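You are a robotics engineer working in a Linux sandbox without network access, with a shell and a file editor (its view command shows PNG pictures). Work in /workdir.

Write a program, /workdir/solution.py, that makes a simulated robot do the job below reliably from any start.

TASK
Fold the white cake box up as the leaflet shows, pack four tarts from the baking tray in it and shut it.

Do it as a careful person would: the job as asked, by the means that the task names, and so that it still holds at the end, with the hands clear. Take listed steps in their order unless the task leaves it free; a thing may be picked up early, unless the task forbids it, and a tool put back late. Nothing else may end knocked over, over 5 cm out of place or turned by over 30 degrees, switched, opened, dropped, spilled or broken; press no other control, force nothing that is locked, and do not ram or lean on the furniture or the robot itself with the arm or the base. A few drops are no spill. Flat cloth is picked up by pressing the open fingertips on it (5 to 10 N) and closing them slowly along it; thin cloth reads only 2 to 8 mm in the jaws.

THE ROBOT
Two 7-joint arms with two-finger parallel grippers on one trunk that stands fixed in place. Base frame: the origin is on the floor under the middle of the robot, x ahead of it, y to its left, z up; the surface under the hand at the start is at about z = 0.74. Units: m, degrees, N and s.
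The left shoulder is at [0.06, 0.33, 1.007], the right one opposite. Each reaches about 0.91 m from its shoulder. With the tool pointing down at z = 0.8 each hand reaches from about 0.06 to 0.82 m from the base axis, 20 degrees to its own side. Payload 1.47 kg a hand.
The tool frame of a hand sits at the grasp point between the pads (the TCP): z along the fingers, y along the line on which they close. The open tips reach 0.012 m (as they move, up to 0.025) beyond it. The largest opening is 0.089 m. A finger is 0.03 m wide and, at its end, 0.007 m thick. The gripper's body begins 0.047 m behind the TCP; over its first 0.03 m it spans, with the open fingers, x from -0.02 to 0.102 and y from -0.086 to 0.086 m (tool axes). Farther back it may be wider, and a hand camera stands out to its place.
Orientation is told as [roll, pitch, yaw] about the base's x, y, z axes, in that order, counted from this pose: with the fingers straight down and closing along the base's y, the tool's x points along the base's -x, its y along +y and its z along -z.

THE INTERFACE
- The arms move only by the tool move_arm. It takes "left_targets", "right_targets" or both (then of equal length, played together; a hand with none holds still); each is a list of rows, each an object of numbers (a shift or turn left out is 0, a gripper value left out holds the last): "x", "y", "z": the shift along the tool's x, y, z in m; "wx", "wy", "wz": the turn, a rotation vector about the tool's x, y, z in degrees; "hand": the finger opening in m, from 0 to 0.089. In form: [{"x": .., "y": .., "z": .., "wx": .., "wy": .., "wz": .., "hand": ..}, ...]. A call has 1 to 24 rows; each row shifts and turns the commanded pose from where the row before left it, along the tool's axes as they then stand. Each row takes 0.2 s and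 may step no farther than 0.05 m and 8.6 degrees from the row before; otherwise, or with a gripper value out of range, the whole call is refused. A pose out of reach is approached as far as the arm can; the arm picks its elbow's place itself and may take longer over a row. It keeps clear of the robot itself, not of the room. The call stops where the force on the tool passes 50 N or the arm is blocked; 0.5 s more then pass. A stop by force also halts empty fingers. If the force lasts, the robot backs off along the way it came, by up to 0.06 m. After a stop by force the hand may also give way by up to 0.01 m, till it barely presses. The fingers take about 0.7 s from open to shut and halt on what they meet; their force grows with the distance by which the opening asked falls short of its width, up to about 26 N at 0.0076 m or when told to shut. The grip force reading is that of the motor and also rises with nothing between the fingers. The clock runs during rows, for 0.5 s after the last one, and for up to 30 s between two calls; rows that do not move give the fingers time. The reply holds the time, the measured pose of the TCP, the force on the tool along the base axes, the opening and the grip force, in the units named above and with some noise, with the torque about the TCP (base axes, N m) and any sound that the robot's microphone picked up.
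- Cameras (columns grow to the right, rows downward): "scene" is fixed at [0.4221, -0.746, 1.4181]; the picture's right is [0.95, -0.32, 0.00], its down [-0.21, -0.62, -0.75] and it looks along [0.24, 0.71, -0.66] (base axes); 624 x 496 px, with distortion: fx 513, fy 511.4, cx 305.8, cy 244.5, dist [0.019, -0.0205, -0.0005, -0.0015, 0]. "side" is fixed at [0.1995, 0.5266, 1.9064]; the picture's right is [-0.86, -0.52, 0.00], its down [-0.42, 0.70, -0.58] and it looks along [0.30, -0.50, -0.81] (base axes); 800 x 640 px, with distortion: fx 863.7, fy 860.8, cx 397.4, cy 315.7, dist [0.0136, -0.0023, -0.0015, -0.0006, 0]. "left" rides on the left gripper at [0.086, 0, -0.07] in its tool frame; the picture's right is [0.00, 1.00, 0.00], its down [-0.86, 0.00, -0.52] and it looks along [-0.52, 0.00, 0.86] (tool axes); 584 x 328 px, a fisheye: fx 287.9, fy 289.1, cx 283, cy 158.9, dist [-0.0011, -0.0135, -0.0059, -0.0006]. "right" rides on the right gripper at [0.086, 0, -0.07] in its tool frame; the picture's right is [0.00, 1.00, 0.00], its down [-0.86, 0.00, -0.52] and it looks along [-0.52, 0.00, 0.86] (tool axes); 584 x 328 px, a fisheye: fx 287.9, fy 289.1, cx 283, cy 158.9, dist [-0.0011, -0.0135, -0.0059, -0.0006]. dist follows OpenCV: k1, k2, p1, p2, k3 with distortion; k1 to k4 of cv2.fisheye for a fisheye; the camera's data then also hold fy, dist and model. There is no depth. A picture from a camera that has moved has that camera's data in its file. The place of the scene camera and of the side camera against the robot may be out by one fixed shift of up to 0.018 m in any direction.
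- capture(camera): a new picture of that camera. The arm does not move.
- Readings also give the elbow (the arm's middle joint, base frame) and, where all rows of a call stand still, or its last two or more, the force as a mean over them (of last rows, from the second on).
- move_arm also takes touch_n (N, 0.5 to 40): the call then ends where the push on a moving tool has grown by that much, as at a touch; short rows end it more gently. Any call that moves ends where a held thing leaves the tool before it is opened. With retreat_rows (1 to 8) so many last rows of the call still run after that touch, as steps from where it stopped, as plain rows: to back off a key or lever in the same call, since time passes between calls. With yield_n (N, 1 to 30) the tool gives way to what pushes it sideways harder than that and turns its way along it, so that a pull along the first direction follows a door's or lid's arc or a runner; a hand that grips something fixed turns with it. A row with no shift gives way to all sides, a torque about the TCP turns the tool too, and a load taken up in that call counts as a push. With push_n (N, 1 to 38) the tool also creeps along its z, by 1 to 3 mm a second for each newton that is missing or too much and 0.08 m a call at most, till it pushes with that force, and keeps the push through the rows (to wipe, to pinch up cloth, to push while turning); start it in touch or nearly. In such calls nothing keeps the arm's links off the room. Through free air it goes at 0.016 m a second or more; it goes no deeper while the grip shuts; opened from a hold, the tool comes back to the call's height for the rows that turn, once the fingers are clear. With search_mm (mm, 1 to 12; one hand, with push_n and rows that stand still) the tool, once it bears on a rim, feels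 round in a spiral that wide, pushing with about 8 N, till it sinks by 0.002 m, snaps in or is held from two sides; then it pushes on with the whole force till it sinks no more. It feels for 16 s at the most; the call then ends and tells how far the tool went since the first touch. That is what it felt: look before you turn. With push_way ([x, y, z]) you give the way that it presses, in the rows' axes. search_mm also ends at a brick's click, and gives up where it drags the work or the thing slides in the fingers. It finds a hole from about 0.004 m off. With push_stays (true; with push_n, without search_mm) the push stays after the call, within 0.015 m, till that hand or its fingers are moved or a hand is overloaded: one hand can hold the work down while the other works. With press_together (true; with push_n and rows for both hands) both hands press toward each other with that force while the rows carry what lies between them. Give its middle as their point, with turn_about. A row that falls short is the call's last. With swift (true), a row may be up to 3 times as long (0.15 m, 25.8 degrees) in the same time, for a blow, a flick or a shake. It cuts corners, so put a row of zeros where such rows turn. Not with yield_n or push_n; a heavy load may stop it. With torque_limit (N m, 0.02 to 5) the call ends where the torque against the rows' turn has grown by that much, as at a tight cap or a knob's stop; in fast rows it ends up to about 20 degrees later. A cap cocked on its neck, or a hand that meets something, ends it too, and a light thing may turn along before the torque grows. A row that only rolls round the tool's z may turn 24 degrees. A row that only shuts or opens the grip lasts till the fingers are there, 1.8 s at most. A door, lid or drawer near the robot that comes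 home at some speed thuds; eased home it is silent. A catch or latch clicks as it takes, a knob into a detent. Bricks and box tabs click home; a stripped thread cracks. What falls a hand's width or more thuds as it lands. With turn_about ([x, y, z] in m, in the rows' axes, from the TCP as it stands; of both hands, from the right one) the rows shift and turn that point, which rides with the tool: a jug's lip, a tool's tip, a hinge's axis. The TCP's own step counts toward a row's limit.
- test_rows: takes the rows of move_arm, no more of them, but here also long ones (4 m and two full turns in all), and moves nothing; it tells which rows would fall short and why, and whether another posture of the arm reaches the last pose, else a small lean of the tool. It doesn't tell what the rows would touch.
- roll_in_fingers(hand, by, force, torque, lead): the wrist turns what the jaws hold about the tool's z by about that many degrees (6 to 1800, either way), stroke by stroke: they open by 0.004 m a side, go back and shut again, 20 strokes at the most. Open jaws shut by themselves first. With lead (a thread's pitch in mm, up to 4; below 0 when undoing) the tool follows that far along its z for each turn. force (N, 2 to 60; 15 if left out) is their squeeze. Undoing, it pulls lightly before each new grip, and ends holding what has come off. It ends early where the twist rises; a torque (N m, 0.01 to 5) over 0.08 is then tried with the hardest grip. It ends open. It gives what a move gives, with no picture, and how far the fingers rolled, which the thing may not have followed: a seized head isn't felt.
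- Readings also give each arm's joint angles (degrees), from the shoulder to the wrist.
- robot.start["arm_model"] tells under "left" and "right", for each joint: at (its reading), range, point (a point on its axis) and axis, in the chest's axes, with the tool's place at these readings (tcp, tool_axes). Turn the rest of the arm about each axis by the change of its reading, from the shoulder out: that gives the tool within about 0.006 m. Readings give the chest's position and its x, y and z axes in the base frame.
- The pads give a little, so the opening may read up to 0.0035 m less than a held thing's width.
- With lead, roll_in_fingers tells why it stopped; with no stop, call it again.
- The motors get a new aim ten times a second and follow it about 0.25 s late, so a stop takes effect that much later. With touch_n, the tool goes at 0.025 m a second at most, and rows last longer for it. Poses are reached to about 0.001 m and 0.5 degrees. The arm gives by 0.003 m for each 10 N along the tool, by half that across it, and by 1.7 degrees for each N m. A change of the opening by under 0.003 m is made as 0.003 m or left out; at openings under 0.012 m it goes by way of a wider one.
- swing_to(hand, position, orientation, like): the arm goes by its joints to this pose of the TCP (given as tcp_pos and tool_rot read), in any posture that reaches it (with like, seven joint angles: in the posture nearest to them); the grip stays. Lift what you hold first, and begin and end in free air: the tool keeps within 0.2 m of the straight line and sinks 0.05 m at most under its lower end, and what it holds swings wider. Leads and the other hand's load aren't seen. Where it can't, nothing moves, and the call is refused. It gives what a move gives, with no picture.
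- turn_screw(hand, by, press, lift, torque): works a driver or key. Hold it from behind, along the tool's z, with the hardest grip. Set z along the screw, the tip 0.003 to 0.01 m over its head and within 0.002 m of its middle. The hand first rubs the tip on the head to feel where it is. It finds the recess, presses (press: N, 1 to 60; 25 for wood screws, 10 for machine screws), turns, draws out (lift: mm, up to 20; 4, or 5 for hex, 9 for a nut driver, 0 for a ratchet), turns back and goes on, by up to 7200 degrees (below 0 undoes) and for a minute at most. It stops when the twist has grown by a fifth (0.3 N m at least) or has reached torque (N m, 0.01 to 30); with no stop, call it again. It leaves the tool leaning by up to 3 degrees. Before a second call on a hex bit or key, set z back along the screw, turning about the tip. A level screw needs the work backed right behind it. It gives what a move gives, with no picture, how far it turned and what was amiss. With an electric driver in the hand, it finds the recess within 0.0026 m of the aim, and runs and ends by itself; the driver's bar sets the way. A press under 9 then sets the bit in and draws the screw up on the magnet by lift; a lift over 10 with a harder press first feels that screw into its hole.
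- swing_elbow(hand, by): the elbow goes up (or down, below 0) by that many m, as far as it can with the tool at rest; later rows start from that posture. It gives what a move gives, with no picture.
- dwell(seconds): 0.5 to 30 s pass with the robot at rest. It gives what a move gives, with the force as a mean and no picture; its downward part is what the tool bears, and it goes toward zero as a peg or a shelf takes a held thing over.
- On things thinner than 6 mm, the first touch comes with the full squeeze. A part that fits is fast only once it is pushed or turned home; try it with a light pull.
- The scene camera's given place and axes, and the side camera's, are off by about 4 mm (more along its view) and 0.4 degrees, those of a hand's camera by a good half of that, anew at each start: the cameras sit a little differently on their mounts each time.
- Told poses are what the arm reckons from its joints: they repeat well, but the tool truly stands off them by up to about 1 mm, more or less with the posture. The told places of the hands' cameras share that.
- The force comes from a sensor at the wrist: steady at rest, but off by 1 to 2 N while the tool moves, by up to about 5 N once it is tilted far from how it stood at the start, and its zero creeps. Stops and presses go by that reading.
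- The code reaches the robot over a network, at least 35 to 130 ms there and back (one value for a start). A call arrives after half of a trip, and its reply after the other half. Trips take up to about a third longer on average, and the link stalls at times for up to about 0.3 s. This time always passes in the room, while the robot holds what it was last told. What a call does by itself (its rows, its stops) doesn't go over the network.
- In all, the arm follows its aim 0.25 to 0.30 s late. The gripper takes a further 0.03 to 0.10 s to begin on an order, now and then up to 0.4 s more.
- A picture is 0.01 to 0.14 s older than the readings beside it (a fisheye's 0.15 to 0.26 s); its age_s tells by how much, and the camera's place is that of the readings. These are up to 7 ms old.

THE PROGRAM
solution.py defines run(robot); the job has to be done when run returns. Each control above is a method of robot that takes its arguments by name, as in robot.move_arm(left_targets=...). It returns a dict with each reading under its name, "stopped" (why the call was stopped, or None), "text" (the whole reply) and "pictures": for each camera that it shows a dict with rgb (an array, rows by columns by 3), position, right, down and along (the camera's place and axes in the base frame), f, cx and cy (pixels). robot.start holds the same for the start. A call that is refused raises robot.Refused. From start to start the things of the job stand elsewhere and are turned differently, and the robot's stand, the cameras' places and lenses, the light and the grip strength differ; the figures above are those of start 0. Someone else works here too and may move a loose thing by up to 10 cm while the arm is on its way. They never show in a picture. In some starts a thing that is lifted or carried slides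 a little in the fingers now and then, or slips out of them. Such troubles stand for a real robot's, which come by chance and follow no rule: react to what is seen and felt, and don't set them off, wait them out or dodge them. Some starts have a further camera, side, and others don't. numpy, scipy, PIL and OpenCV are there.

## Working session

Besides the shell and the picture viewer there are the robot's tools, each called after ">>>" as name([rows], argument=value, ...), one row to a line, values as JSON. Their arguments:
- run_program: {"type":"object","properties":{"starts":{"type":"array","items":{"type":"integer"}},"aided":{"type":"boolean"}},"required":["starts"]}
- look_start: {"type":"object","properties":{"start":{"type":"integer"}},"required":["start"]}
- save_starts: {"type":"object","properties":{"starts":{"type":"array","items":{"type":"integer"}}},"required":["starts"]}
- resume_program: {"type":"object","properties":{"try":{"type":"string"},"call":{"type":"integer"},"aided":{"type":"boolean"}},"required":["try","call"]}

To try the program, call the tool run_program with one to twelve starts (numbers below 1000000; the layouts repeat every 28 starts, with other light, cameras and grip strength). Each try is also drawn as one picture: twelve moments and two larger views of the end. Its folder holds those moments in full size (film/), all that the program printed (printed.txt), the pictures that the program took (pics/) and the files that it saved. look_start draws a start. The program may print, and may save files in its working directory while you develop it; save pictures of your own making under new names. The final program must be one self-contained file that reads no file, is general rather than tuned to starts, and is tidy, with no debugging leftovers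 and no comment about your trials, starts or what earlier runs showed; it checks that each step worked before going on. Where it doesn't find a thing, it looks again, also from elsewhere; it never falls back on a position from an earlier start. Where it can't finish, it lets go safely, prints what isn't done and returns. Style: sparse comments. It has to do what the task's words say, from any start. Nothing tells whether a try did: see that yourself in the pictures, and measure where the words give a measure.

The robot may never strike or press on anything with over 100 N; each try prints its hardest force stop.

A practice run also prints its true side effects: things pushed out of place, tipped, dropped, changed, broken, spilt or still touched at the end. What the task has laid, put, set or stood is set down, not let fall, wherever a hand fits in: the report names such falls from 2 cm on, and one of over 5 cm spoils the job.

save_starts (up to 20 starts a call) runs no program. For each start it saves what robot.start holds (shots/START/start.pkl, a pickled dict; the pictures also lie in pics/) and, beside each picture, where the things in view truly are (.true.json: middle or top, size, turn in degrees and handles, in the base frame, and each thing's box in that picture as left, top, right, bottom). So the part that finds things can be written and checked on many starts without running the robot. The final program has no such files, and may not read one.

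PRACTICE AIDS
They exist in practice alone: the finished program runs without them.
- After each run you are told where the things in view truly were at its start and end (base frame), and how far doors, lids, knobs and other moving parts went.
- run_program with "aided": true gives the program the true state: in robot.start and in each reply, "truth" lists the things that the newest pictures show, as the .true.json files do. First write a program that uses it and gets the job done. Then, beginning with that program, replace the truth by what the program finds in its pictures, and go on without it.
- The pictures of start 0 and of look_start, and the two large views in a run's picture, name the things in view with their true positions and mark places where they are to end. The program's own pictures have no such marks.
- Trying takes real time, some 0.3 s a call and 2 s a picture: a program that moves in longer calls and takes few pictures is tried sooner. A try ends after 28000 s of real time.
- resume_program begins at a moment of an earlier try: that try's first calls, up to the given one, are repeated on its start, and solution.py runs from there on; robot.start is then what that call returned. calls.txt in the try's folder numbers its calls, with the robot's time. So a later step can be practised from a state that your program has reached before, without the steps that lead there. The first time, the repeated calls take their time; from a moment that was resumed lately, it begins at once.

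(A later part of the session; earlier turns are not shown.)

```bash
cd /workdir && cat src/a_head.py src/b_arms.py src/c_model.py src/d_sight.py
```

```text
"""Folds the white cake box, packs four tarts in it and shuts it.

Lengths are in mm and angles in degrees. The box frame lies on the table under the middle
of the box's floor, with y toward the lid and z up.
"""
import re
from collections import namedtuple
from itertools import permutations

import cv2
import numpy as np
from scipy.spatial.transform import Rotation

LEFT, RIGHT = HANDS = ('left', 'right')
FINGERS_DOWN = np.diag([-1.0, 1.0, -1.0])
UP = np.array([0.0, 0.0, 1.0])
WIDE = 89.0
SHOULDER = {LEFT: np.array([60.0, 330.0, 0.0]), RIGHT: np.array([60.0, -330.0, 0.0])}
LEAST_BEARING = {LEFT: 125.0, RIGHT: -165.0}
ELBOW_UP = [70, -20, -40, 120, -15, 70, -145]
ROWS = 24
FLAT = np.array([1.0, 1.0, 0.0])


class Failure(Exception):
    """A step could not be done."""


def sin(angle):
    return np.sin(np.radians(angle))


def cos(angle):
    return np.cos(np.radians(angle))


def wrap(angle):
    return (angle + 180.0) % 360.0 - 180.0


def bearing(way):
    return np.degrees(np.arctan2(way[1], way[0]))


def distance(a, b):
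    """The distance of two points as seen from above."""
    return np.hypot(a[0] - b[0], a[1] - b[1])


def near(point, others, reach):
    return any(distance(point, other) < reach for other in others)


def turn(axis, angle):
    return Rotation.from_rotvec(np.radians(angle) * np.asarray(axis, float)).as_matrix()


def attitude(camera, lean=0.0, toward=0.0):
    """Tool axes with the camera at one bearing and the wrist leaning toward another."""
    return turn([-sin(toward), cos(toward), 0], lean) @ turn(UP, camera - 180) @ FINGERS_DOWN


def tip_depth(width):
    """How far the fingertips reach beyond the TCP."""
    return np.interp(width, [0, 15, 30, 45, 60, 75, 89], [24.3, 25, 24.8, 23.5, 21, 17.2, 12])


class Frame:
    """An upright frame on the table."""

    def __init__(self, origin, yaw):
        self.origin = np.array(origin, float)
        self.yaw = float(yaw)
        self.axes = turn(UP, yaw)

    def world(self, points):
        return np.asarray(points, float) @ self.axes.T + self.origin

    def local(self, points):
        return (np.asarray(points, float) - self.origin) @ self.axes

    def at(self, x, y, yaw=0.0):
        return Frame(self.world([x, y, 0]), self.yaw + yaw)

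    def attitude(self, camera, lean=0.0, toward=0.0):
        return self.axes @ attitude(camera, lean, toward)


class Pose:
    """A hand's state: the point between its fingertips, its axes and its opening."""

    def __init__(self, tip, axes, width=0.0):
        self.tip = np.array(tip, float)
        self.axes = axes
        self.width = float(width)

    @property
    def tcp(self):
        return self.tip - self.axes[:, 2] * tip_depth(self.width)

    def shifted(self, shift):
        return Pose(self.tip + shift, self.axes, self.width)

    def opened(self, width):
        return Pose(self.tip, self.axes, width)

    def turned(self, pivot, axis, angle):
        spin = turn(axis, angle)
        return Pose(pivot + spin @ (self.tip - pivot), spin @ self.axes, self.width)

    def arc(self, pivot, axis, angle):
        angles = np.linspace(0, angle, int(abs(angle) / 5) + 2)[1:]
        return [self.turned(pivot, axis, a) for a in angles]

    def toward(self, other, part):
        spin = Rotation.from_matrix(self.axes.T @ other.axes).as_rotvec()
        return Pose(self.tip + part * (other.tip - self.tip),
                    self.axes @ Rotation.from_rotvec(part * spin).as_matrix(),
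                    self.width + part * (other.width - self.width))
class Arms:
    """Moves the hands through absolute poses and keeps track of where they are aimed."""

    def __init__(self, robot):
        self.robot = robot
        self.reading = robot.dwell(seconds=0.5)
        self.aim = {}
        for hand in HANDS:
            self.aim[hand] = self.measured(hand, self.opening(hand))
        self.unsure = set(HANDS)
        self.clicks = 0

    def measured(self, hand, width=None):
        width = self.aim[hand].width if width is None else np.clip(width, 0, WIDE)
        angles = self.reading[hand + '_tool_rot']
        axes = Rotation.from_euler('xyz', angles, degrees=True).as_matrix() @ FINGERS_DOWN
        tcp = 1000 * np.array(self.reading[hand + '_tcp_pos'])
        return Pose(tcp + axes[:, 2] * tip_depth(width), axes, width)

    def force(self, hand):
        return np.array(self.reading[hand + '_ft_force'])

    def opening(self, hand):
        return 1000 * self.reading[hand + '_grip_width']

    def rest(self, seconds=0.5):
        self.reading = self.robot.dwell(seconds=seconds)

    def pinches(self, hand):
        """Tells whether something keeps the shut fingers apart."""
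        if self.aim[hand].width > 0.1 or self.opening(hand) < 1.5:
            return False
        self.rest()
        return self.opening(hand) >= 1.5

    def unwind(self, hand, tcp):
        """Brings an arm into its elbow-up posture, with the fingers down."""
        try:
            self.reading = self.robot.swing_to(hand=hand, position=[v / 1000 for v in tcp],
                                               orientation=[0, 0, 0], like=ELBOW_UP)
        except self.robot.Refused:
            return False
        self.aim[hand] = self.measured(hand)
        return True

    def move(self, paths, step=40.0, still=0, way=None, carrying=False, **options):
        """Plays equally long lists of poses; tells whether they were played to the end."""
        poses = {hand: [self.aim[hand]] for hand in paths}
        for goals in zip(*paths.values()):
            legs = {hand: (poses[hand][-1], goal) for hand, goal in zip(paths, goals)}
            count = max(self._row_count(a, b, step) for a, b in legs.values())
            for hand, (a, b) in legs.items():
                poses[hand] += [a.toward(b, (i + 1) / count) for i in range(count)]
        poses = {hand: path[1:] + path[-1:] * still for hand, path in poses.items()}
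        while any(poses.values()):
            rows = {}
            for hand, path in poses.items():
                rows[hand + '_targets'] = list(map(self._row, [self.aim[hand]] + path, path[:ROWS]))
                if way is not None:
                    options['push_way'] = (self.aim[hand].axes.T @ way).tolist()
            self.reading = self.robot.move_arm(**rows, **options)
            text = self.reading['text']
            self.clicks += ''.join(re.findall('heard:.*', text)).count('click')
            cut = bool(self.reading['stopped']) or 'out of reach' in text
            for hand, path in poses.items():
                self.aim[hand] = path[:ROWS][-1]
                if cut or 'push_n' in options:
                    regripped = any('hand' in row for row in rows[hand + '_targets'])
                    self.aim[hand] = self.measured(hand, self.opening(hand) if regripped else None)
                    self.unsure.add(hand)
            if 'passed its limit' in text:
                raise Failure('a hand met something in its way')
            # Card that slides off a pad ends a call just as a lost load does.
            slid = re.search(r'stopped in row (\d+).*left the tool', text)
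            if cut and (carrying or not slid):
                return False
            played = max(1, int(slid[1]) - 1) if cut else ROWS
            poses = {hand: path[played:] for hand, path in poses.items()}
        return True

    def fly(self, paths, step=40.0):
        """A move that ends in free air, where the reading corrects the reckoned aim."""
        self.move(paths, step, still=1)
        for last_try in (False, True):
            for hand in paths:
                trust = 1.0 if hand in self.unsure else 0.4
                self.aim[hand] = self.aim[hand].toward(self.measured(hand), trust)
                self.unsure.discard(hand)
            short = max(np.linalg.norm(self.aim[hand].tip - path[-1].tip) for hand, path in paths.items())
            if short < (12 if last_try else 4):
                return
            if not last_try:
                self.move({hand: path[-1:] for hand, path in paths.items()}, min(step, 20), still=1)
        raise Failure('a place is out of reach')

    def travel(self, goals):
        """Flies to poses, each hand bowing to its own side and turning the way its wrist can."""
        paths = {}
        for hand, goal in goals.items():
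            start = self.aim[hand]
            begin, end = ((bearing(p.axes[:, 1]) + 90 - LEAST_BEARING[hand]) % 360 for p in (start, goal))
            unturned = goal.turned(goal.tip, UP, begin - end)
            bow = min(40, 0.4 * distance(start.tip, goal.tip)) * np.sign(SHOULDER[hand]) * [0, 1, 0]
            paths[hand] = []
            for part in (1 / 3, 2 / 3):
                pose = start.toward(unturned, part).shifted(bow)
                paths[hand].append(pose.turned(pose.tip, UP, part * (end - begin)))
            paths[hand].append(goal)
        self.fly(paths)

    def touch(self, hand, shift, force=3.0):
        return not self.move({hand: [self.aim[hand].shifted(shift)]}, step=2.0, touch_n=force)

    def push(self, hand, force, way, shift=(0, 0, 0), step=2.0, still=0, **options):
        return self.move({hand: [self.aim[hand].shifted(shift)]}, step, still, way,
                         push_n=force, **options)

    def relief(self, hand, force):
        """The shift that makes up for how far the arm splays when it presses down so hard."""
        inward = (SHOULDER[hand] - self.aim[hand].tip) * FLAT
        return 0.25 * force * inward / np.linalg.norm(inward)

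    @staticmethod
    def _row_count(a, b, step):
        spin = np.degrees(Rotation.from_matrix(a.axes.T @ b.axes).magnitude())
        return int(np.ceil(max(1, np.linalg.norm(b.tip - a.tip) / step - 1e-6, spin / 8,
                               np.linalg.norm(b.tcp - a.tcp) / 42, abs(b.width - a.width) / 22)))

    @staticmethod
    def _row(a, b):
        shift = a.axes.T @ (b.tcp - a.tcp) / 1000
        spin = Rotation.from_matrix(a.axes.T @ b.axes).as_rotvec(degrees=True)
        row = dict(zip(('x', 'y', 'z', 'wx', 'wy', 'wz'), [*shift.tolist(), *spin.tolist()]))
        if abs(b.width - a.width) > 1e-6:
            row['hand'] = float(np.clip(b.width, 0, WIDE)) / 1000
        return row
CARD = 2.8
HALF_X, HALF_Y, WALL = 81.6, 86.6, 43.0
EAR_Y, WING_X = 83.2, 77.2
LID_LENGTH = 163.0
SIDES = (1, -1)
WINGS = [('wing', side) for side in SIDES]
TART, TART_RIM, TART_GRIP = 53.0, 23.0, 46.5


def blank_panels():
    """The panels of the flat blank: parent, way from the crease outward, and outline."""

    def mirrored(*half):
        return [*half, *((-x, y) for x, y in reversed(half))]

    panels = {
        'floor': (None, (0, 1), mirrored((81.6, -86.6), (81.6, 86.6))),
        'front': ('floor', (0, -1), mirrored((83, -86.6), (83, -129.6))),
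        'top': ('front', (0, -1), mirrored((80, -129.6), (80, -136.5))),
        'inner': ('top', (0, -1), mirrored((79.5, -136.5), (76, -178), (63, -178), (61, -181),
                                           (30, -181), (28, -178))),
        'back': ('floor', (0, 1), mirrored((82.5, 86.6), (82.5, 129.6))),
        'lid': ('back', (0, 1), mirrored((78, 129.6), (78, 292.6))),
        'flap': ('lid', (0, 1), mirrored((73, 292.6), (62, 327.5))),
    }
    for s in SIDES:
        for name, parent, way, outline in (
                ('side', 'floor', (s, 0), [(81.6, -83.2), (124.6, -83.2), (124.6, 83.2), (81.6, 83.2)]),
                ('front ear', ('side', s), (0, -1),
                 [(84.6, -83.2), (122.8, -83.2), (122.8, -119), (113, -139.5), (84.6, -139.5)]),
                ('back ear', ('side', s), (0, 1),
                 [(84.6, 83.2), (122.8, 83.2), (122.8, 113), (113, 133), (84.6, 133)]),
                ('wing', 'lid', (s, 0),
                 [(77.2, 134), (91, 141), (99, 150), (111.8, 175), (111.8, 272), (77.2, 286)])):
            panels[name, s] = (parent, way, [(s * x, y) for x, y in outline])
    return panels


def outline_samples(outline, spacing=7.0):
    """Points along an outline with their tangents; corners come with no tangent."""
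    corners = np.array([(x, y, CARD / 2) for x, y in outline])
    points, tangents = [], []
    for a, b in zip(corners, np.roll(corners, -1, axis=0)):
        length = np.linalg.norm(b - a)
        count = max(1, round(length / spacing))
        points += [a + (b - a) * i / count for i in range(count)]
        tangents += [(b - a) / length * (i > 0) for i in range(count)]
    return np.array(points), np.array(tangents)


PANELS = blank_panels()
SAMPLES = {name: outline_samples(panel[2]) for name, panel in PANELS.items()}
PANEL_ENDS = np.cumsum([len(points) for points, _ in SAMPLES.values()])


def on_blank(point):
    return any(cv2.pointPolygonTest(np.float32(outline), tuple(point[:2]), True) > -4
               for _, _, outline in PANELS.values())


def card_shape(state):
    """Outline points, tangents and face normals of the card, placed and folded as in state."""
    placed = {None: (turn(UP, state['yaw']), np.array([state['x'], state['y'], state['z']]))}
    parts = []
    for name, (parent, way, _) in PANELS.items():
        points, tangents = SAMPLES[name]
        axes, origin = placed[parent]
        folded = axes @ turn([way[1], -way[0], 0], state[name])
        origin = origin + (axes - folded) @ points[0]
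        placed[name] = folded, origin
        parts.append([points @ folded.T + origin, tangents @ folded.T,
                      np.broadcast_to(folded[:, 2], points.shape)])
    return np.concatenate(parts, axis=1)


def card_mask(state, project, size):
    points, _, normals = card_shape(state)
    mask = np.zeros(size, np.uint8)
    for layer in (-0.5, -0.17, 0.17, 0.5):
        pixels = np.round(project(points + layer * CARD * normals) * 16).astype(np.int32)
        for outline in np.split(pixels, PANEL_ENDS[:-1]):
            cv2.fillPoly(mask, [outline], 1, shift=4)
    return mask
def lookup(image, pixels, outside=np.nan):
    pixels = np.asarray(pixels, np.float32)
    flat = pixels.reshape(len(pixels), -1, 2)
    values = cv2.remap(image.astype(np.float32, copy=False), flat, None, cv2.INTER_LINEAR,
                       borderValue=(outside,) * 3)
    return values.reshape(pixels.shape[:-1] + image.shape[2:])


def disc(radius):
    return cv2.getStructuringElement(cv2.MORPH_ELLIPSE, (2 * radius + 1,) * 2)


def slopes(image, blur):
    smooth = cv2.GaussianBlur(image.astype(np.float32), (0, 0), blur)
    return np.nan_to_num(np.dstack(np.gradient(smooth)))


def warmth_of(rgb):
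    """Low on the mat, which is blue in light and shade; higher on card, and highest on pastry."""
    return np.log((rgb[..., 0] + 20) / (rgb[..., 2] + 20))


class View:
    """A picture of a hand's camera."""

    def __init__(self, hand, picture):
        self.hand = hand
        self.lens = picture
        self.rgb = cv2.GaussianBlur(np.asarray(picture['rgb'], np.float32), (0, 0), 0.7)
        self.size = self.rgb.shape[:2]
        brightness = self.rgb.max(axis=2)
        dark = (brightness < 0.36 * np.percentile(brightness, 75)).astype(np.uint8)
        self.hidden = cv2.dilate(cv2.erode(dark, disc(4)), disc(7))
        self.warmth = warmth_of(self.rgb)
        self.warmth[self.hidden > 0] = np.nan

    def camera(self, state):
        axes = np.array([self.lens[key] for key in ('right', 'down', 'along')]).T
        mount = np.array([state[self.hand, i] for i in range(6)])
        return 1000 * np.array(self.lens['position']) + axes @ mount[:3], axes @ turn(mount[3:], 1)

    def project(self, state, points):
        place, axes = self.camera(state)
        seen = (points - place) @ axes
        aside = np.hypot(seen[..., 0], seen[..., 1]) + 1e-9
        angle = np.arctan2(aside, seen[..., 2])
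        bent = angle * np.polyval([*self.lens['dist'][3::-1], 1], np.minimum(angle, 1.2) ** 2)
        scale, middle = [self.lens['f'], self.lens['fy']], [self.lens['cx'], self.lens['cy']]
        return seen[..., :2] * (bent / aside)[..., None] * scale + middle

    def hide(self, state, balls):
        place, _ = self.camera(state)
        ways = Rotation.create_group('I').apply([0.3, 0.1, 0.95])
        for middle, radius in balls:
            pixels = self.project(state, middle + radius * ways)
            if np.linalg.norm(middle - place) > radius and np.ptp(pixels, axis=0).max() < 900:
                cv2.fillConvexPoly(self.hidden, cv2.convexHull(pixels.astype(np.int32)), 1)
        self.warmth[self.hidden > 0] = np.nan

    def edges(self, state, reach):
        """Looks across the card's expected silhouette for the step from card to mat."""
        points, tangents, normals = card_shape(state)
        pixels = self.project(state, points)
        along = self.project(state, points + tangents) - pixels
        scale = np.linalg.norm(along, axis=1)
        index = np.tile(np.flatnonzero(scale > 0.25), 2)
        along = along[index] / scale[index, None]
        along[len(index) // 2:] *= -1
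        out = along[:, ::-1] * [1, -1]
        face = np.sum((self.project(state, points + CARD / 2 * normals) - pixels)[index] * out, axis=1)
        pixels = pixels[index] + abs(face)[:, None] * out
        mask = card_mask(state, lambda p: self.project(state, p), self.size)
        beyond = pixels[:, None] + np.array([2, 4, 6])[:, None] * out[:, None]
        free = lookup(mask | self.hidden, beyond, 1).max(axis=1) < 0.5
        if not free.any():
            return None
        index, face, pixels, along, out = (a[free] for a in (index, face, pixels, along, out))
        steps = np.arange(-reach - 2, reach + 2.1, 0.25)
        lines = pixels[:, None] + steps[:, None] * out[:, None]
        warmth = np.mean([lookup(self.warmth, lines + a * along[:, None]) for a in (-2, 0, 2)], axis=0)
        drop = np.nan_to_num(warmth[:, :-16] + warmth[:, 4:-12] - warmth[:, 12:-4] - warmth[:, 16:]) / 2
        steps = steps[8:-8]
        best = np.argmax(drop * (1 - 0.3 * (steps / reach) ** 2), axis=1)
        found = (drop[np.arange(len(best)), best] > 0.06) & (abs(steps[best]) < reach)
        return Edges(index, np.sign(face)[:, None], out, pixels + steps[best, None] * out, found)


Edges = namedtuple('Edges', 'index face out pixels found')


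def fit_card(views, state, doubts, reaches=(12, 8, 5, 3)):
    """Fits the entries of state that are in doubt; also gives the share of edges that agree."""
    keys = list(doubts)
    spread = np.array([doubts[key] for key in keys], float)
    prior = np.array([state[key] for key in keys], float)
    change = np.zeros(len(keys) + len(views))

    def changed(change):
        return {**state, **dict(zip(keys, prior + spread * change[:len(keys)]))}

    def misses(change):
        guess = changed(change)
        points, _, normals = card_shape(guess)
        parts = []
        for view, edges, bloom in zip(views, seen, change[len(keys):]):
            if edges:
                pixels = view.project(guess, points[edges.index] + CARD / 2 * edges.face * normals[edges.index])
                parts.append(np.sum((pixels - edges.pixels) * edges.out, axis=1)[edges.found] + 0.3 * (1 + bloom))
        return np.concatenate(parts)

    for reach in reaches:
        seen = [view.edges(changed(change), reach) for view in views]
        if sum(edges.found.sum() for edges in seen if edges) < 15:
            return state, 0.0
        for _ in range(3):
            miss = misses(change)
            rates = np.array([misses(change + d) - miss for d in 0.01 * np.eye(len(change))]) / 0.01
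            weights = 0.5 / (1 + (miss / (0.4 * reach)) ** 2) ** 2
            normal = rates * weights @ rates.T + np.eye(len(change))
            change -= np.linalg.solve(normal, rates * weights @ miss + change)
    expected = sum(len(edges.found) for edges in seen if edges)
    return changed(change), np.sum(abs(misses(change)) < 1.5) / max(expected, 60)


def table_grid(middle, half, cell):
    steps = np.arange(-half, half + 1) * cell
    return np.asarray(middle) + np.dstack([*np.meshgrid(steps, steps), np.zeros((len(steps),) * 2)])


def search_card(views, state, span, turns):
    """Slides and turns the card's silhouette over the table to where it matches best."""
    cell, half = 4.0, 90
    middle = np.array([state['x'], state['y'], state['z']])
    grid = table_grid(middle, half + int(span / cell), cell)
    fields = []
    for view in views:
        field = slopes(lookup(view.warmth, view.project(state, grid)), 0.8)
        fields.append(field / (np.linalg.norm(field, axis=2, keepdims=True) + np.float32(0.04)))
    best = (-np.inf, state)
    for angle in turns:
        guess = {**state, 'yaw': state['yaw'] + angle}
        score = 0
        for view, field in zip(views, fields):
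            eye = view.camera(state)[0] - middle

            def shadow(points):
                rays = points - middle - eye
                return (eye + rays * eye[2] / np.maximum(-rays[:, 2:], 20))[:, :2] / cell + half

            outline = slopes(card_mask(guess, shadow, (2 * half + 1,) * 2), 1.2)
            score = score + cv2.matchTemplate(field, outline, cv2.TM_CCORR)
        _, peak, _, (column, row) = cv2.minMaxLoc(score)
        if peak > best[0]:
            x, y, _ = grid[row + half, column + half]
            best = (peak, {**guess, 'x': x, 'y': y})
    return best[1]


def find_tarts(view, state, height):
    """Round orange rims at this height over the table, with a pale topping inside."""
    place, axes = view.camera(state)
    level = state['z'] + height
    grid = table_grid(place + axes[:, 2] * (level - place[2]) / axes[2, 2], 330, 1.0)
    pixels = view.project(state, grid)
    field = slopes(lookup(warmth_of(view.rgb), pixels), 1.2)
    field /= np.linalg.norm(field, axis=2, keepdims=True) + np.float32(0.03)
    radius = np.hypot(*np.mgrid[-32:33, -32:33])
    rim = slopes(radius < TART / 2, 1.0)
    score = cv2.matchTemplate(field, rim, cv2.TM_CCORR) / np.linalg.norm(rim, axis=2).sum()
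    tarts = []
    while score.max() > 0.52:
        column, row = cv2.minMaxLoc(score)[3]
        cv2.circle(score, (column, row), 30, 0, -1)
        colours = lookup(view.rgb, pixels[row:row + 65, column:column + 65]) + 20
        red, green, blue = np.nanmedian(colours[radius < TART / 2], axis=0)
        pale = (colours[radius < 19] > [0.95 * red, 0, 1.4 * blue]).all(axis=1).mean()
        if red > 1.45 * blue and red > 1.12 * green and pale > 0.09:
            tarts.append(grid[row + 32, column + 32] - height * UP)
    return tarts


class Sight:
    """Keeps track of the card's place and folds with the two hand cameras."""

    MOUNTS = {(hand, i): 2.0 if i < 3 else 0.25 for hand in HANDS for i in range(6)}
    SEARCH_MIDDLE = {'x': 550.0, 'y': -100.0, 'z': 740.0}
    AGREEMENT = 0.62

    def __init__(self, arms):
        self.arms = arms
        self.state = {**dict.fromkeys([*PANELS, *self.MOUNTS, 'yaw'], 0.0), **self.SEARCH_MIDDLE}
        self.expected = {}
        self.slack = {}

    def views(self, hands=HANDS):
        views = []
        for hand in hands:
            view = View(hand, self.arms.robot.capture(camera=hand)['pictures'][hand])
            other = self.arms.measured(LEFT if hand == RIGHT else RIGHT)
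            view.hide(self.state, [(other.tip + other.axes @ [x, 0, -z], radius) for x, z, radius in (
                (0, 95, 56), (0, 140, 56), (0, 190, 56), (0, 240, 60), (0, 290, 70))])
            views.append(view)
        return views

    def expect(self, angles, slack=3.0):
        self.state.update(angles)
        self.expected.update(angles)
        self.slack.update(dict.fromkeys(angles, slack))

    def track(self, loose=None, span=0, turns=range(-48, 49, 4), guesses=()):
        """Updates the state and gives the share of edges that agree, or 0 if the card isn't found.

        loose gives ranges for folds, span how far to search if need be, guesses other folds to try.
        """
        views, loose, start = self.views(), loose or {}, {**self.state, **self.expected}
        fits = [self._refine(views, {**start, **guess}, loose) for guess in ({}, *guesses)]
        if span and max(agreement for _, agreement in fits) < 0.8:
            fits.append(self._refine(views, search_card(views, start, span, turns), loose))
        state, agreement = max(fits, key=lambda fit: fit[1])
        note_fit(self, views, state, agreement)
        if agreement < self.AGREEMENT:
            return 0.0
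        self.state = state
        self.expected.update({name: state[name] for name in loose})
        return agreement

    def calibrate(self, views):
        """Finds how the cameras sit on the hands from several views of the resting card."""
        doubts = {'x': 10, 'y': 10, 'z': 0.3, 'yaw': 3, **self.MOUNTS}
        state, agreement = fit_card(views, self.state, doubts, (12, 8, 5, 3, 3))
        if agreement > 0.85:
            self.state = state
        note_fit(self, views, state, agreement)
        return agreement > 0.85

    def _refine(self, views, start, loose):
        def support(guess):
            seen = [view.edges(guess, 3) for view in views]
            return sum(2 * edges.found.sum() - len(edges.found) for edges in seen if edges)

        state, doubts = start, {'x': 10, 'y': 10, 'yaw': 3, **self.slack}
        for _ in range(2 if loose else 0):
            for name, (least, most) in loose.items():
                angles = sorted(range(least, most + 1, 3), key=lambda a: abs(a - start[name]))
                state = max(({**state, name: angle} for angle in angles), key=support)
            state, _ = fit_card(views, state, doubts, (12, 6))
        return fit_card(views, state, doubts)
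```

```bash
cd /workdir && cat src/g_pack.py src/h_run.py src/dev.py; cat mk; cat L; cat M; cat e.py
```

```text
class Packer(Folder):
    """Packing the tarts and shutting the lid."""

    def __init__(self, robot):
        super().__init__(robot)
        self.blocked_bearings = []
        self.filled = set()
        self.lid_moved = False

    def tart_grip(self, tart):
        """The most room that the open fingers can have beside this tart, the camera's bearing and the axes."""

        def room(camera):
            corners = Frame(tart, camera).world([(x, y, 0) for x in (-15, 0, 15) for y in (-38, 38)])
            gaps = [distance(c, other) - TART / 2 for c in corners for other in self.tarts
                    if distance(other, tart) > 20]
            gaps += [abs(max(abs(self.box.local(c)[:2])) - HALF_X) - 4
                     if self.in_box(c) == self.in_box(tart) else -9 for c in corners]
            blocked = sum(cos(camera - other) ** 4 for other in self.blocked_bearings)
            return min(8, *gaps) - abs(camera - 225) / 100 - lean * abs(sin(camera - toward)) / 2 - 6 * blocked

        lean = np.clip((distance(tart, SHOULDER[LEFT]) - 690) / 4, 0, 28)
        toward = bearing(SHOULDER[LEFT] - tart)
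        camera = max(range(150, 316, 15), key=room)
        return room(camera), camera, attitude(camera, lean, toward)

    def holds_tart(self):
        view, pose = self.sight.views([LEFT])[0], self.arms.measured(LEFT)
        spots = table_grid(pose.tip + 8 * UP, 6, 2.5)
        red, _, blue = np.median(lookup(view.rgb, view.project(self.sight.state, spots)), axis=(0, 1)) + 20
        note('holds', self, round(red / blue, 2), self.arms.reading['left_grip_force'])
        return red > 1.4 * blue

    def take_tart(self, surveyed):
        """Grips a tart gently and gives the grip, or None if the tart has moved or can't be got at."""
        arms = self.arms
        _, camera, axes = self.tart_grip(surveyed)
        self.stand(left=Pose(surveyed + CLEAR * UP, axes, 66))
        arms.fly({LEFT: [Pose(surveyed + 50 * UP, axes, 66)]}, 15)
        seen = self.see_tarts()
        note('close', self, [(t - surveyed).round(1) for t in seen if distance(t, surveyed) < 60])
        if not near(surveyed, seen, 40):
            self.empty_places.append(surveyed)
        if not near(surveyed, seen, 9):
            return None
        tart = min(seen, key=lambda t: distance(t, surveyed))
        grip = Pose(tart + 13 * UP, axes, 66)
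        arms.fly({LEFT: [grip.shifted(22 * UP)]}, 15)
        arms.move({LEFT: [grip]}, 3, touch_n=3.5)
        note('down', self, self.box.local(tart).round())
        if arms.aim[LEFT].tip[2] > grip.tip[2] + 3:
            self.blocked_bearings.append(camera)
            return None
        self.blocked_bearings.clear()
        arms.move({LEFT: [grip.opened(width) for width in (58, 52, TART_GRIP)]}, still=2)
        grip = grip.opened(TART_GRIP)
        for _ in range(3):
            note('shut', self, round(arms.opening(LEFT), 1), arms.reading['left_grip_force'])
            arms.rest(1)
            if arms.opening(LEFT) < TART_GRIP + 2.5:
                break
            arms.move({LEFT: [grip]}, still=2)
        arms.aim[LEFT] = arms.aim[LEFT].opened(TART_GRIP)
        note('took', self, round(arms.opening(LEFT), 1), arms.reading['left_grip_force'])
        return grip

    def lower_tart(self, seat):
        """Tells whether the tart came down to its seat."""
        arms = self.arms
        above = seat.shifted(54 * UP)
        path = [arms.aim[LEFT].shifted(UP * (above.tip[2] - arms.aim[LEFT].tip[2])), above, seat.shifted(30 * UP)]
        arms.move({LEFT: path}, 14)
        arms.move({LEFT: [seat]}, 4, touch_n=3)
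        note('set', self)
        return arms.aim[LEFT].tip[2] < seat.tip[2] + 10

    def move_tart(self, tart, slot):
        arms = self.arms
        _, camera, axes = self.tart_grip(tart)

        def held(point):
            return Pose(self.box.world(point), self.box.attitude(45) @ attitude(camera).T @ axes, TART_GRIP)

        grip = self.take_tart(tart)
        if grip is None:
            return
        if self.box.local(tart)[1] < GATE + 10:
            path = [grip.shifted(19 * UP), held([slot[0], GATE, 32]), held([slot[0], GATE, 66])]
        else:
            path = [grip.shifted(53 * UP)]
        arms.move({LEFT: path}, 14)
        if self.holds_tart():
            if self.sight.track(span=130) and self.lower_tart(held(slot + 12.3 * UP)):
                self.filled.add(slot)
            else:
                self.lower_tart(grip)
        arms.move({LEFT: [arms.aim[LEFT].opened(60)]}, still=1)
        self.rise(LEFT, height=90)

    def packed_tarts(self):
        """The tarts in the box, seen from further sides while some are missing."""
        packed = []
        for camera in (45, 0, -45):
            spot = [25 * cos(camera), 25 * sin(camera) - 12, 135]
            self.approach(lambda: {LEFT: Pose(self.box.world(spot), self.box.attitude(camera), 66)})
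            packed += [tart for tart in self.see_tarts() if self.in_box(tart) and not near(tart, packed, 35)]
            note('packed', self, [self.box.local(t)[:2].round().tolist() for t in packed])
            if len(packed) >= len(self.filled):
                break
        return packed

    def pack(self):
        self.empty_places.clear()
        self.stand(150, right=Pose(self.box.world([-60, 215, 230]), self.box.attitude(180)))
        for _ in range(10):
            packed = self.packed_tarts()
            free = [slot for slot in SLOTS if not near(self.box.world(slot), packed, 11)]
            astray = [tart for tart in packed if not near(tart, self.box.world(SLOTS), 11)]
            if not free:
                return
            if astray:
                self.tarts = packed
                self.move_tart(astray[0], min(free, key=lambda s: distance(self.box.world(s), astray[0])))
                continue
            self.survey_tarts(len(free))
            if not self.tarts:
                raise Failure('no further tart is to be seen')
            gate = self.box.world([free[0][0], GATE, 0])
            self.move_tart(min(self.tarts, key=lambda t: (self.tart_grip(t)[0] < 2, distance(t, gate))), free[0])
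        raise Failure('the tarts do not come to stand in their places')

    def lid_pusher(self, back, lid, along=138.0):
        """The right hand behind the lid; a low lid rests with its end on the fingers' side."""
        axes = self.box.attitude(90, 30, 90)
        gap = (LID_LENGTH - along) * np.tan(np.radians(max(0, 60 - back - lid)))
        corner = self.lid_point(0, along, -CARD / 2 - gap, back, lid)
        corner -= axes[:, 2] * max(0, self.table + 24 - corner[2]) / cos(30)
        return Pose(corner + 15 * axes[:, 0], axes)

    def flap_guide(self, lid, flap, depth=20.0, above=0.0, push=0.0):
        """The left hand astride the flap's crease, one finger on the lid and one on the flap."""
        on_lid = self.lid_point(0, LID_LENGTH - 30, -CARD / 2, 90, lid)
        on_flap = self.lid_point(0, LID_LENGTH + depth * cos(flap) + CARD / 2 * sin(flap),
                                 depth * sin(flap) - CARD / 2 * cos(flap), 90, lid)
        span = (on_lid - on_flap) @ self.box.axes
        axes = self.box.attitude(180, bearing(span[1:]), -90)
        middle = (on_lid + on_flap) / 2 - above * axes[:, 2] + push * self.box.axes[:, 1]
        return Pose(middle, axes, np.linalg.norm(span))

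    def back_stop(self, y, z=28.0, lean=0.0):
        axes = self.box.attitude(90, lean, 90)
        return Pose(self.box.world([0, y, z]) + 15 * axes[:, 0], axes)

    def swing_lid(self):
        """Pushes the lid over till its wings have entered the box."""
        arms, pusher = self.arms, self.lid_pusher

        def holder(ahead, z):
            return Pose(self.box.world([0, -EAR_Y - ahead, z]), self.box.attitude(180, 30, -90))

        def behind(y, z):
            return pusher(self.sight.state['back'], self.sight.state['lid']).shifted(self.box.axes @ [0, y, z])

        self.approach(lambda: {LEFT: holder(0, 110), RIGHT: behind(60, 130)}, 135)
        arms.fly({LEFT: [holder(0, 56)], RIGHT: [behind(45, 0)]}, 25)
        arms.touch(LEFT, -15 * UP)
        arms.push(LEFT, 10, -UP, still=3, push_stays=True)
        note('hold', self)
        path = ((15, 0), (30, 0), (45, 1), (60, 3), (72, 8), (82, 12), (89, 18, 130), (90, 28, 115), (90, 40, 95))
        arms.move({RIGHT: [behind(0, 0), *(pusher(*p) for p in path if p[0] + p[1] > self.lid_slope)]}, 10)
        note('lid', self)
        arms.fly({LEFT: [holder(10, 66), holder(70, 86), holder(70, 175)]}, 25)
        arms.move({RIGHT: [pusher(90, 50, 80), pusher(90, 60, 70)]}, 6)
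        note('lid', self)
        self.sight.expect({'back': 90.5}, 1)
        self.sight.expect({'lid': 58})
        self.sight.track({'lid': (45, 70)})

    def tuck_flap(self):
        """Bends the flap in and leads it down behind the front wall while the other hand backs the box."""
        arms, guide, stop = self.arms, self.flap_guide, self.back_stop
        arms.fly({LEFT: [guide(60, 46, above=55), guide(60, 46, above=25)]}, 25)
        arms.move({LEFT: [guide(66, 46)]}, 5)
        note('take', self)
        arms.fly({RIGHT: [arms.aim[RIGHT].shifted(self.box.axes @ [0, 20, 20]), stop(110, 70, 10), stop(100)]}, 25)
        arms.move({RIGHT: [stop(88)]}, 4)
        for lid, flap, push in ((68, 65, 1), (69, 80, 2), (70, 92, 3), (72, 102, 4), (77, 102, 4), (83, 102, 4)):
            arms.move({LEFT: [guide(lid, flap, push=push)], RIGHT: [stop(88 - push)]}, 4)
            note('flap', self)
        for lid, flap, depth, push in ((84, 90, 17, 3), (85, 60, 15, 1), (87, 20, 15, 0)):
            arms.move({LEFT: [guide(lid, flap, depth, push=push)], RIGHT: [stop(86)]}, 4)
        arms.fly({RIGHT: [stop(120, 60)]}, 15)

    def check_lid(self):
        """Tells whether the lid lies shut; if not, finds how far it has sprung open."""
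        sight, loose = self.sight, {'lid': (0, 93), 'back': (0, 90)}
        shut = {'back': 87, 'lid': 93}
        self.stand(260, left=self.over_box(-90, 260, 0), right=self.over_box(100, 260, 180))
        if not sight.track(loose, guesses=[shut, {'back': 43, 'lid': 40}, {'back': 40, 'lid': 10}]):
            self.locate(loose)
        if self.lid_slope < 150:
            return False
        self.stand(left=self.over_box(-110, 130, 0), right=self.over_box(80, 130, 180))
        sight.expect({**shut, 'flap': 87}, 0.5)
        as_shut = sight.track()
        sight.expect(shut)
        at_best = sight.track(loose)
        self.rise(*HANDS, height=240)
        note('checked', self)
        return as_shut > max(0, at_best - 0.05) or (at_best > 0 and self.lid_slope > 177)

    def shut_lid(self):
        arms = self.arms
        if self.lid_moved and self.check_lid():
            return
        self.lid_moved = True
        if self.lid_slope < 150:
            self.swing_lid()
            self.tuck_flap()
        else:
            self.stand(130, right=self.over_box(200, 200, 90), left=self.flap_guide(90.5, 0, 7, above=85))
        arms.move({LEFT: [self.flap_guide(90.5, 0, 7)]}, 4, touch_n=10)
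        arms.push(LEFT, 10, -UP, still=6)
        note('press', self)
        arms.fly({LEFT: [arms.aim[LEFT].shifted(self.box.axes @ [0, -10, 40]),
                         arms.aim[LEFT].shifted(self.box.axes @ [0, -70, 70])]}, 10)
        arms.rest(3)
        if not self.check_lid():
            raise Failure('the lid does not lie shut')
def steps_of(job):
    return [
        ('find the blank', job.look_around),
        ('lay the blank ready', job.calibrate),
        ('fold up the first side', lambda: job.fold_side(1)),
        ('fold up the second side', lambda: job.fold_side(-1)),
        ('fold in the front ears', lambda: job.fold_ears(-1)),
        ('fold in the back ears', lambda: job.fold_ears(1)),
        ('fold up the front wall', job.raise_front),
        ('roll the front wall over and lock it', job.lock_front),
        ('fold up the back wall', job.fold_back),
        ('fold the wings and the flap', job.fold_lid_edges),
        ('crease the wings', job.crease_wings),
        ('pack four tarts', job.pack),
        ('shut the lid', job.shut_lid),
    ]


def attempt(job, name, step, troubles):
    for _ in range(4):
        try:
            note_step(job, name)
            step()
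            return True
        except troubles as trouble:
            print(f'Trouble with "{name}": {trouble}.')
            note_trouble(job)
        try:
            job.let_go()
        except troubles as trouble:
            print(f'Trouble with letting go: {trouble}.')
    return False


def run(robot):
    job = Packer(robot)
    steps = steps_of(job)
    for index, (name, step) in enumerate(steps):
        if not attempt(job, name, step, (Failure, robot.Refused)):
            print('Not done: ' + '; '.join(name for name, _ in steps[index:]) + '.')
            return
    print('The box is folded, holds four tarts and is shut.')
import builtins, pickle, traceback
_LOG = open('log.txt', 'w')
def log(*a):
    builtins.print(*a, file=_LOG, flush=True)
print = log
class Spy:
    def __init__(s, robot):
        s._r = robot; s.T = {}; s.fresh = []; s.n = 0; s.start = robot.start; s.Refused = robot.Refused; s.tarts = []; s.t = 0
        s.eat(robot.start)
    def eat(s, r):
        T = r.get('truth') or []
        s.t = r.get('time', s.t)
        s.tarts = [t for t in T if t['name'] == 'tart'] or s.tarts
        for t in T:
            n = t['name'].replace('white cake box', '').strip() or 'box'
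            s.T[n] = t; s.fresh.append(n)
    def __getattr__(s, name):
        f = getattr(s._r, name)
        def call(**kw):
            r = f(**kw); s.n += 1
            if name != 'capture': s.fresh = []
            s.eat(r)
            if name != 'capture':
                for l in r['text'].split('\n'):
                    if not l.startswith(('left_', 'right_', 'chest', 'time')) and 'joints allow' not in l and 'changed by as much' not in l and 'stops so far' not in l and 'touch' not in l:
                        log('   !', s.n, l[:150].replace('; the commanded pose is now the measured one', ''))
            return r
        return call
SPY = None
_f = lambda v, k='%.1f': '(' + ','.join(k % x for x in v) + ')'
def note(tag, job, *more):
    a = job.arms; B = job.box; s = SPY
    st = ''
    if 'box' in s.fresh:
        b = s.T['box']; d = B.local(1000 * np.array(b['centre']))
        st = 'box' + _f([*d[:2], wrap(b['yaw'] - B.yaw)] + ([b['tilt']] if b['tilt'] > 1 else []), '%.0f') + ' '
    for n in sorted(set(s.fresh)):
        if 'now' in s.T[n] and abs(s.T[n]['now'] - note.last.get(n, 0)) > 1.5:
            note.last[n] = s.T[n]['now']; st += f"{''.join(w[0] for w in n.split())}={s.T[n]['now']:.0f} "
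    hs = []
    for h in HANDS:
        p = a.measured(h).tip; F = a.force(h)
        q = note.hand.get(h)
        if q is None or np.linalg.norm(p - q[0]) > 2.5 or np.linalg.norm(F - q[1]) > 4:
            hs.append(f"{h[0].upper()}{_f(B.local(p), '%.0f')}F{_f(B.axes.T @ F, '%.0f')}" + ('w%.1f' % a.opening(h) if a.opening(h) > 0.5 else ''))
            note.hand[h] = (p, F)
    log(s.n, tag, *hs, st, *more)
note.last = {}; note.hand = {}
_NAMES = {'front': 'front wall', 'top': 'wall top', 'inner': 'inner wall', 'back': 'back wall', 'lid': 'lid', 'flap': 'lid flap'}
for _s, _w in ((1, 'right '), (-1, 'left ')):
    _NAMES.update({('side', _s): _w + 'side', ('front ear', _s): _w + 'front ear', ('back ear', _s): _w + 'back ear', ('wing', _s): _w + 'lid wing'})
FITS = []
def note_fit(sight, views, state, q):
    s = SPY; t = ''
    if 'box' in s.fresh:
        b = s.T['box']; d = Frame([state['x'], state['y'], state['z'] + 1.4], state['yaw']).local(1000 * np.array(b['centre']))
        t = 'err' + _f([*d, wrap(b['yaw'] - state['yaw'])])
    for k, n in _NAMES.items():
        bad = n in s.fresh and abs(state[k] - s.T[n]['now']) > 5
        if bad or abs(state[k] - note_fit.last.get(k, 0)) > 3:
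            note_fit.last[k] = state[k]
            t += f" {''.join(w[0] for w in n.split())}~{state[k]:.0f}" + (f"/{s.T[n]['now']:.0f}" if n in s.fresh else '')
    log(s.n, '  fit q%.2f' % q, _f([state['x'], state['y'], state['yaw']], '%.0f'), t)
    FITS.append((s.n, dict(state), [(v.hand, np.array(v.lens['position']), np.packbits(v.hidden)) for v in views], dict(sight.slack)))
    pickle.dump(FITS, open('fits.pkl', 'wb'))
note_fit.last = {}
STEPS = []
def note_step(job, name):
    log('==', SPY.n, '%.0fs' % SPY.t, name)
    STEPS.append((SPY.n, name, {k: float(v) for k, v in job.sight.state.items()}, dict(job.sight.slack), [t.tolist() for t in job.tarts], job.arms.clicks, {k: float(v) for k, v in job.sight.expected.items()}))
    pickle.dump(STEPS, open('steps.pkl', 'wb'))
class Stop(Exception): pass
def note_trouble(job):
    note('trouble', job); SPY.capture(camera='scene')
    note_trouble.n += 1
    if note_trouble.n >= MAX_TROUBLE: raise Stop
note_trouble.n = 0
def run(robot):
    global SPY
    SPY = Spy(robot)
    if RESUME: SPY.n = RESUME[0]
    job = Packer(SPY)
    steps = steps_of(job)
    if RESUME:
        job.sight.state, job.sight.slack = RESUME[2], RESUME[3]; job.tarts = [np.array(t) for t in RESUME[4]]; job.arms.clicks = RESUME[5]; job.sight.expected = RESUME[6] if RESUME[6:] else {}
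        steps = steps[[n for n, _ in steps].index(RESUME[1]):]
    try:
        for name, step in steps:
            if UNTIL and UNTIL in name: note_step(job, name); break
            if not attempt(job, name, step, (Failure, robot.Refused)):
                log('NOT DONE', name); return
        else: log('DONE', '%.0fs' % SPY.t)
    except Stop: pass
    except Exception: log(traceback.format_exc())
#!/usr/bin/env python3
"""mk [final] | [from=RUN:step-words[:k]] [until=words] [trouble=n]"""
import sys,glob,pickle,re,py_compile,os
os.chdir('/workdir')
a=dict(x.split('=') if '=' in x else (x,1) for x in sys.argv[1:])
s='\n\n\n'.join(open(f).read().strip('\n') for f in sorted(glob.glob('src/[a-z]_*.py')))+'\n'
if 'final' in a:
    s=re.sub(r'(?m)^ *note(_\w+)?\(.*\n','',s)
else:
    R=None
    if 'from' in a:
        run,words,*k=a['from'].split(':'); d=glob.glob(f'runs/{run}*')[0]
        R=[x for x in pickle.load(open(d+'/steps.pkl','rb')) if words in x[1]][int(k[0]) if k else 0]; print(d[5:],R[0])
    s+=f"\n\nRESUME = {R!r}\nUNTIL = {a.get('until')!r}\nMAX_TROUBLE = {a.get('trouble',99)}\n"+open('src/dev.py').read()
open('solution.py','w').write(s); py_compile.compile('solution.py',doraise=True)
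#!/bin/bash
# L [run-prefix] [grep -E pattern]
p=${1:-$(ls /workdir/runs | tail -1 | cut -c1-3)}
if [ -d /workdir/runs/$p ]; then ds=/workdir/runs/$p; else ds=$(ls -d /workdir/runs/$p*); fi
for d in $ds; do echo "#### $(basename $d) $(date +%T) calls $(wc -l < $d/calls.txt)"; grep -E "${2:-.}" $d/log.txt; done
#!/usr/bin/env python3
import sys,glob,cv2,numpy as np
d=sorted(glob.glob('/workdir/runs/*'))[-1]
a=sys.argv[1:]
if a and a[0].startswith('@'): d=glob.glob('/workdir/runs/'+a[0][1:]+'*')[0]; a=a[1:]
fs=[]
for n in a: fs+=sorted(glob.glob(f'{d}/pics/{n}*.png'))+sorted(glob.glob(f'{d}/{n}*.png'))
ims=[]
for f in fs:
    im=cv2.imread(f); s=584/im.shape[1]; im=cv2.resize(im,None,fx=s,fy=s); cv2.putText(im,f.split('/')[-1],(5,15),0,0.5,(0,0,255)); ims.append(im)
n=2 if len(ims)<5 else 3
while len(ims)%n: ims.append(ims[-1]*0)
rows=[]
for i in range(0,len(ims),n):
    h=max(x.shape[0] for x in ims[i:i+n]); rows.append(np.hstack([np.pad(x,((0,h-x.shape[0]),(0,0),(0,0))) for x in ims[i:i+n]]))
cv2.imwrite('/workdir/v/m.png',np.vstack(rows))
def sub(f,a,b,n=1):
    f='/workdir/src/'+f; s=open(f).read(); assert s.count(a)>=1,(f,a); assert n!=1 or s.count(a)==1,('many',f,a); open(f,'w').write(s.replace(a,b))
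def between(f,a,b,new):
    f='/workdir/src/'+f; s=open(f).read(); i=s.index(a); j=s.index(b,i); open(f,'w').write(s[:i]+new+s[j:])
```

```bash
cd /workdir && ls runs | tail -14; ls runs/063_start4030 runs/063_start4030/pics | head -150; cat runs/063_start4030/printed.txt
```

```text
062_start4018
062_start4019
063_start4024
063_start4025
063_start4026
063_start4027
063_start4028
063_start4029
063_start4030
063_start4031
063_start4032
063_start4033
063_start4034
063_start4035
runs/063_start4030:
calls.txt
film
film.png
pics
printed.txt
solution.py

runs/063_start4030/pics:
000_left.json
000_left.png
000_right.json
000_right.png
000_scene.json
000_scene.png
000_side.json
000_side.png
009_left.json
009_left.png
010_right.json
010_right.png
012_left.json
012_left.png
019_left.json
019_left.png
020_right.json
020_right.png
029_left.json
029_left.png
030_right.json
030_right.png
033_left.json
033_left.png
034_right.json
034_right.png
044_left.json
044_left.png
045_right.json
045_right.png
047_left.json
047_left.png
048_right.json
048_right.png
051_left.json
051_left.png
052_right.json
052_right.png
054_left.json
054_left.png
055_right.json
055_right.png
061_left.json
061_left.png
062_right.json
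062_right.png
076_left.json
076_left.png
077_right.json
077_right.png
086_left.json
086_left.png
087_right.json
087_right.png
090_left.json
090_left.png
091_right.json
091_right.png
097_left.json
097_left.png
098_right.json
098_right.png
110_left.json
110_left.png
111_right.json
111_right.png
121_left.json
121_left.png
122_right.json
122_right.png
124_left.json
124_left.png
125_right.json
125_right.png
140_left.json
140_left.png
141_right.json
141_right.png
143_left.json
143_left.png
144_right.json
144_right.png
159_left.json
159_left.png
160_right.json
160_right.png
164_left.json
164_left.png
165_right.json
165_right.png
174_left.json
174_left.png
175_right.json
175_right.png
177_left.json
177_left.png
178_right.json
178_right.png
190_left.json
190_left.png
191_right.json
191_right.png
193_left.json
193_left.png
194_right.json
194_right.png
198_left.json
198_left.png
199_right.json
199_right.png
206_left.json
206_left.png
207_right.json
207_right.png
234_left.json
234_left.png
235_right.json
235_right.png
245_left.json
245_left.png
246_right.json
246_right.png
251_left.json
251_left.png
252_right.json
252_right.png
255_left.json
255_left.png
256_right.json
256_right.png
266_left.json
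266_left.png
267_right.json
267_right.png
272_left.json
272_left.png
273_right.json
273_right.png
276_left.json
276_left.png
277_right.json
Trouble with "roll the front wall over and lock it": the fold did not take.
Trouble with "roll the front wall over and lock it": the box is not to be seen.
Trouble with "roll the front wall over and lock it": the box is not to be seen.
Trouble with "roll the front wall over and lock it": the box is not to be seen.
Not done: roll the front wall over and lock it; fold up the back wall; fold the wings and the flap; crease the wings; pack four tarts; shut the lid.
```

```bash
cd /workdir && sed -n 195,245p runs/063_start4030/calls.txt | cut -c1-260; cat runs/063_start4032/printed.txt; ls runs/063_start4032/pics | grep left.png | tr '\n' ' '; ./mk until="fold up the back" trouble=1
```

```text
195 309.6 s move_arm
196 312.7 s move_arm
197 313.7 s move_arm
198 315.1 s move_arm
199 315.1 s capture
200 315.2 s capture
201 318.1 s move_arm
202 319.9 s move_arm
203 321.0 s move_arm
204 322.2 s move_arm
205 327.9 s swing_to
206 332.6 s swing_to
207 338.5 s move_arm
208 341.7 s move_arm
209 341.8 s capture
210 341.8 s capture
211 345.1 s move_arm
212 351.0 s move_arm
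213 354.2 s move_arm
214 354.3 s capture
215 354.3 s capture
216 361.6 s move_arm
217 362.4 s move_arm
218 362.5 s capture
219 362.5 s capture
220 365.2 s move_arm
221 366.0 s move_arm
222 366.8 s move_arm
223 367.6 s move_arm
224 371.6 s swing_to
225 375.8 s swing_to
226 381.8 s move_arm
227 385.0 s move_arm
228 385.0 s capture
229 385.1 s capture
230 388.2 s move_arm
231 393.6 s move_arm
232 396.8 s move_arm
233 396.8 s capture
234 396.9 s capture
235 404.1 s move_arm
236 404.9 s move_arm
237 404.9 s capture
238 405.0 s capture
239 407.5 s move_arm
240 408.3 s move_arm
241 409.1 s move_arm
242 410.0 s move_arm
243 414.0 s swing_to
244 418.2 s swing_to
245 424.2 s move_arm
Trouble with "roll the front wall over and lock it": the box is not to be seen.
Trouble with "roll the front wall over and lock it": the box is not to be seen.
Trouble with "roll the front wall over and lock it": the box is not to be seen.
Trouble with "roll the front wall over and lock it": the box is not to be seen.
Not done: roll the front wall over and lock it; fold up the back wall; fold the wings and the flap; crease the wings; pack four tarts; shut the lid.
000_left.png 008_left.png 012_left.png 019_left.png 029_left.png 033_left.png 044_left.png 048_left.png 060_left.png 064_left.png 075_left.png 079_left.png 082_left.png 086_left.png 093_left.png 107_left.png 117_left.png 120_left.png 127_left.png 140_left.png 150_left.png 153_left.png 168_left.png 172_left.png 187_left.png 191_left.png 201_left.png 204_left.png 217_left.png 220_left.png 225_left.png 233_left.png 267_left.png 272_left.png 277_left.png 288_left.png 293_left.png 298_left.png 309_left.png 314_left.png 318_left.png 329_left.png 335_left.png 339_left.png 
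```

```bash
cd /workdir && ./M @063_start4030 198 199 206 207 234 235
```

```text
(no output)
```

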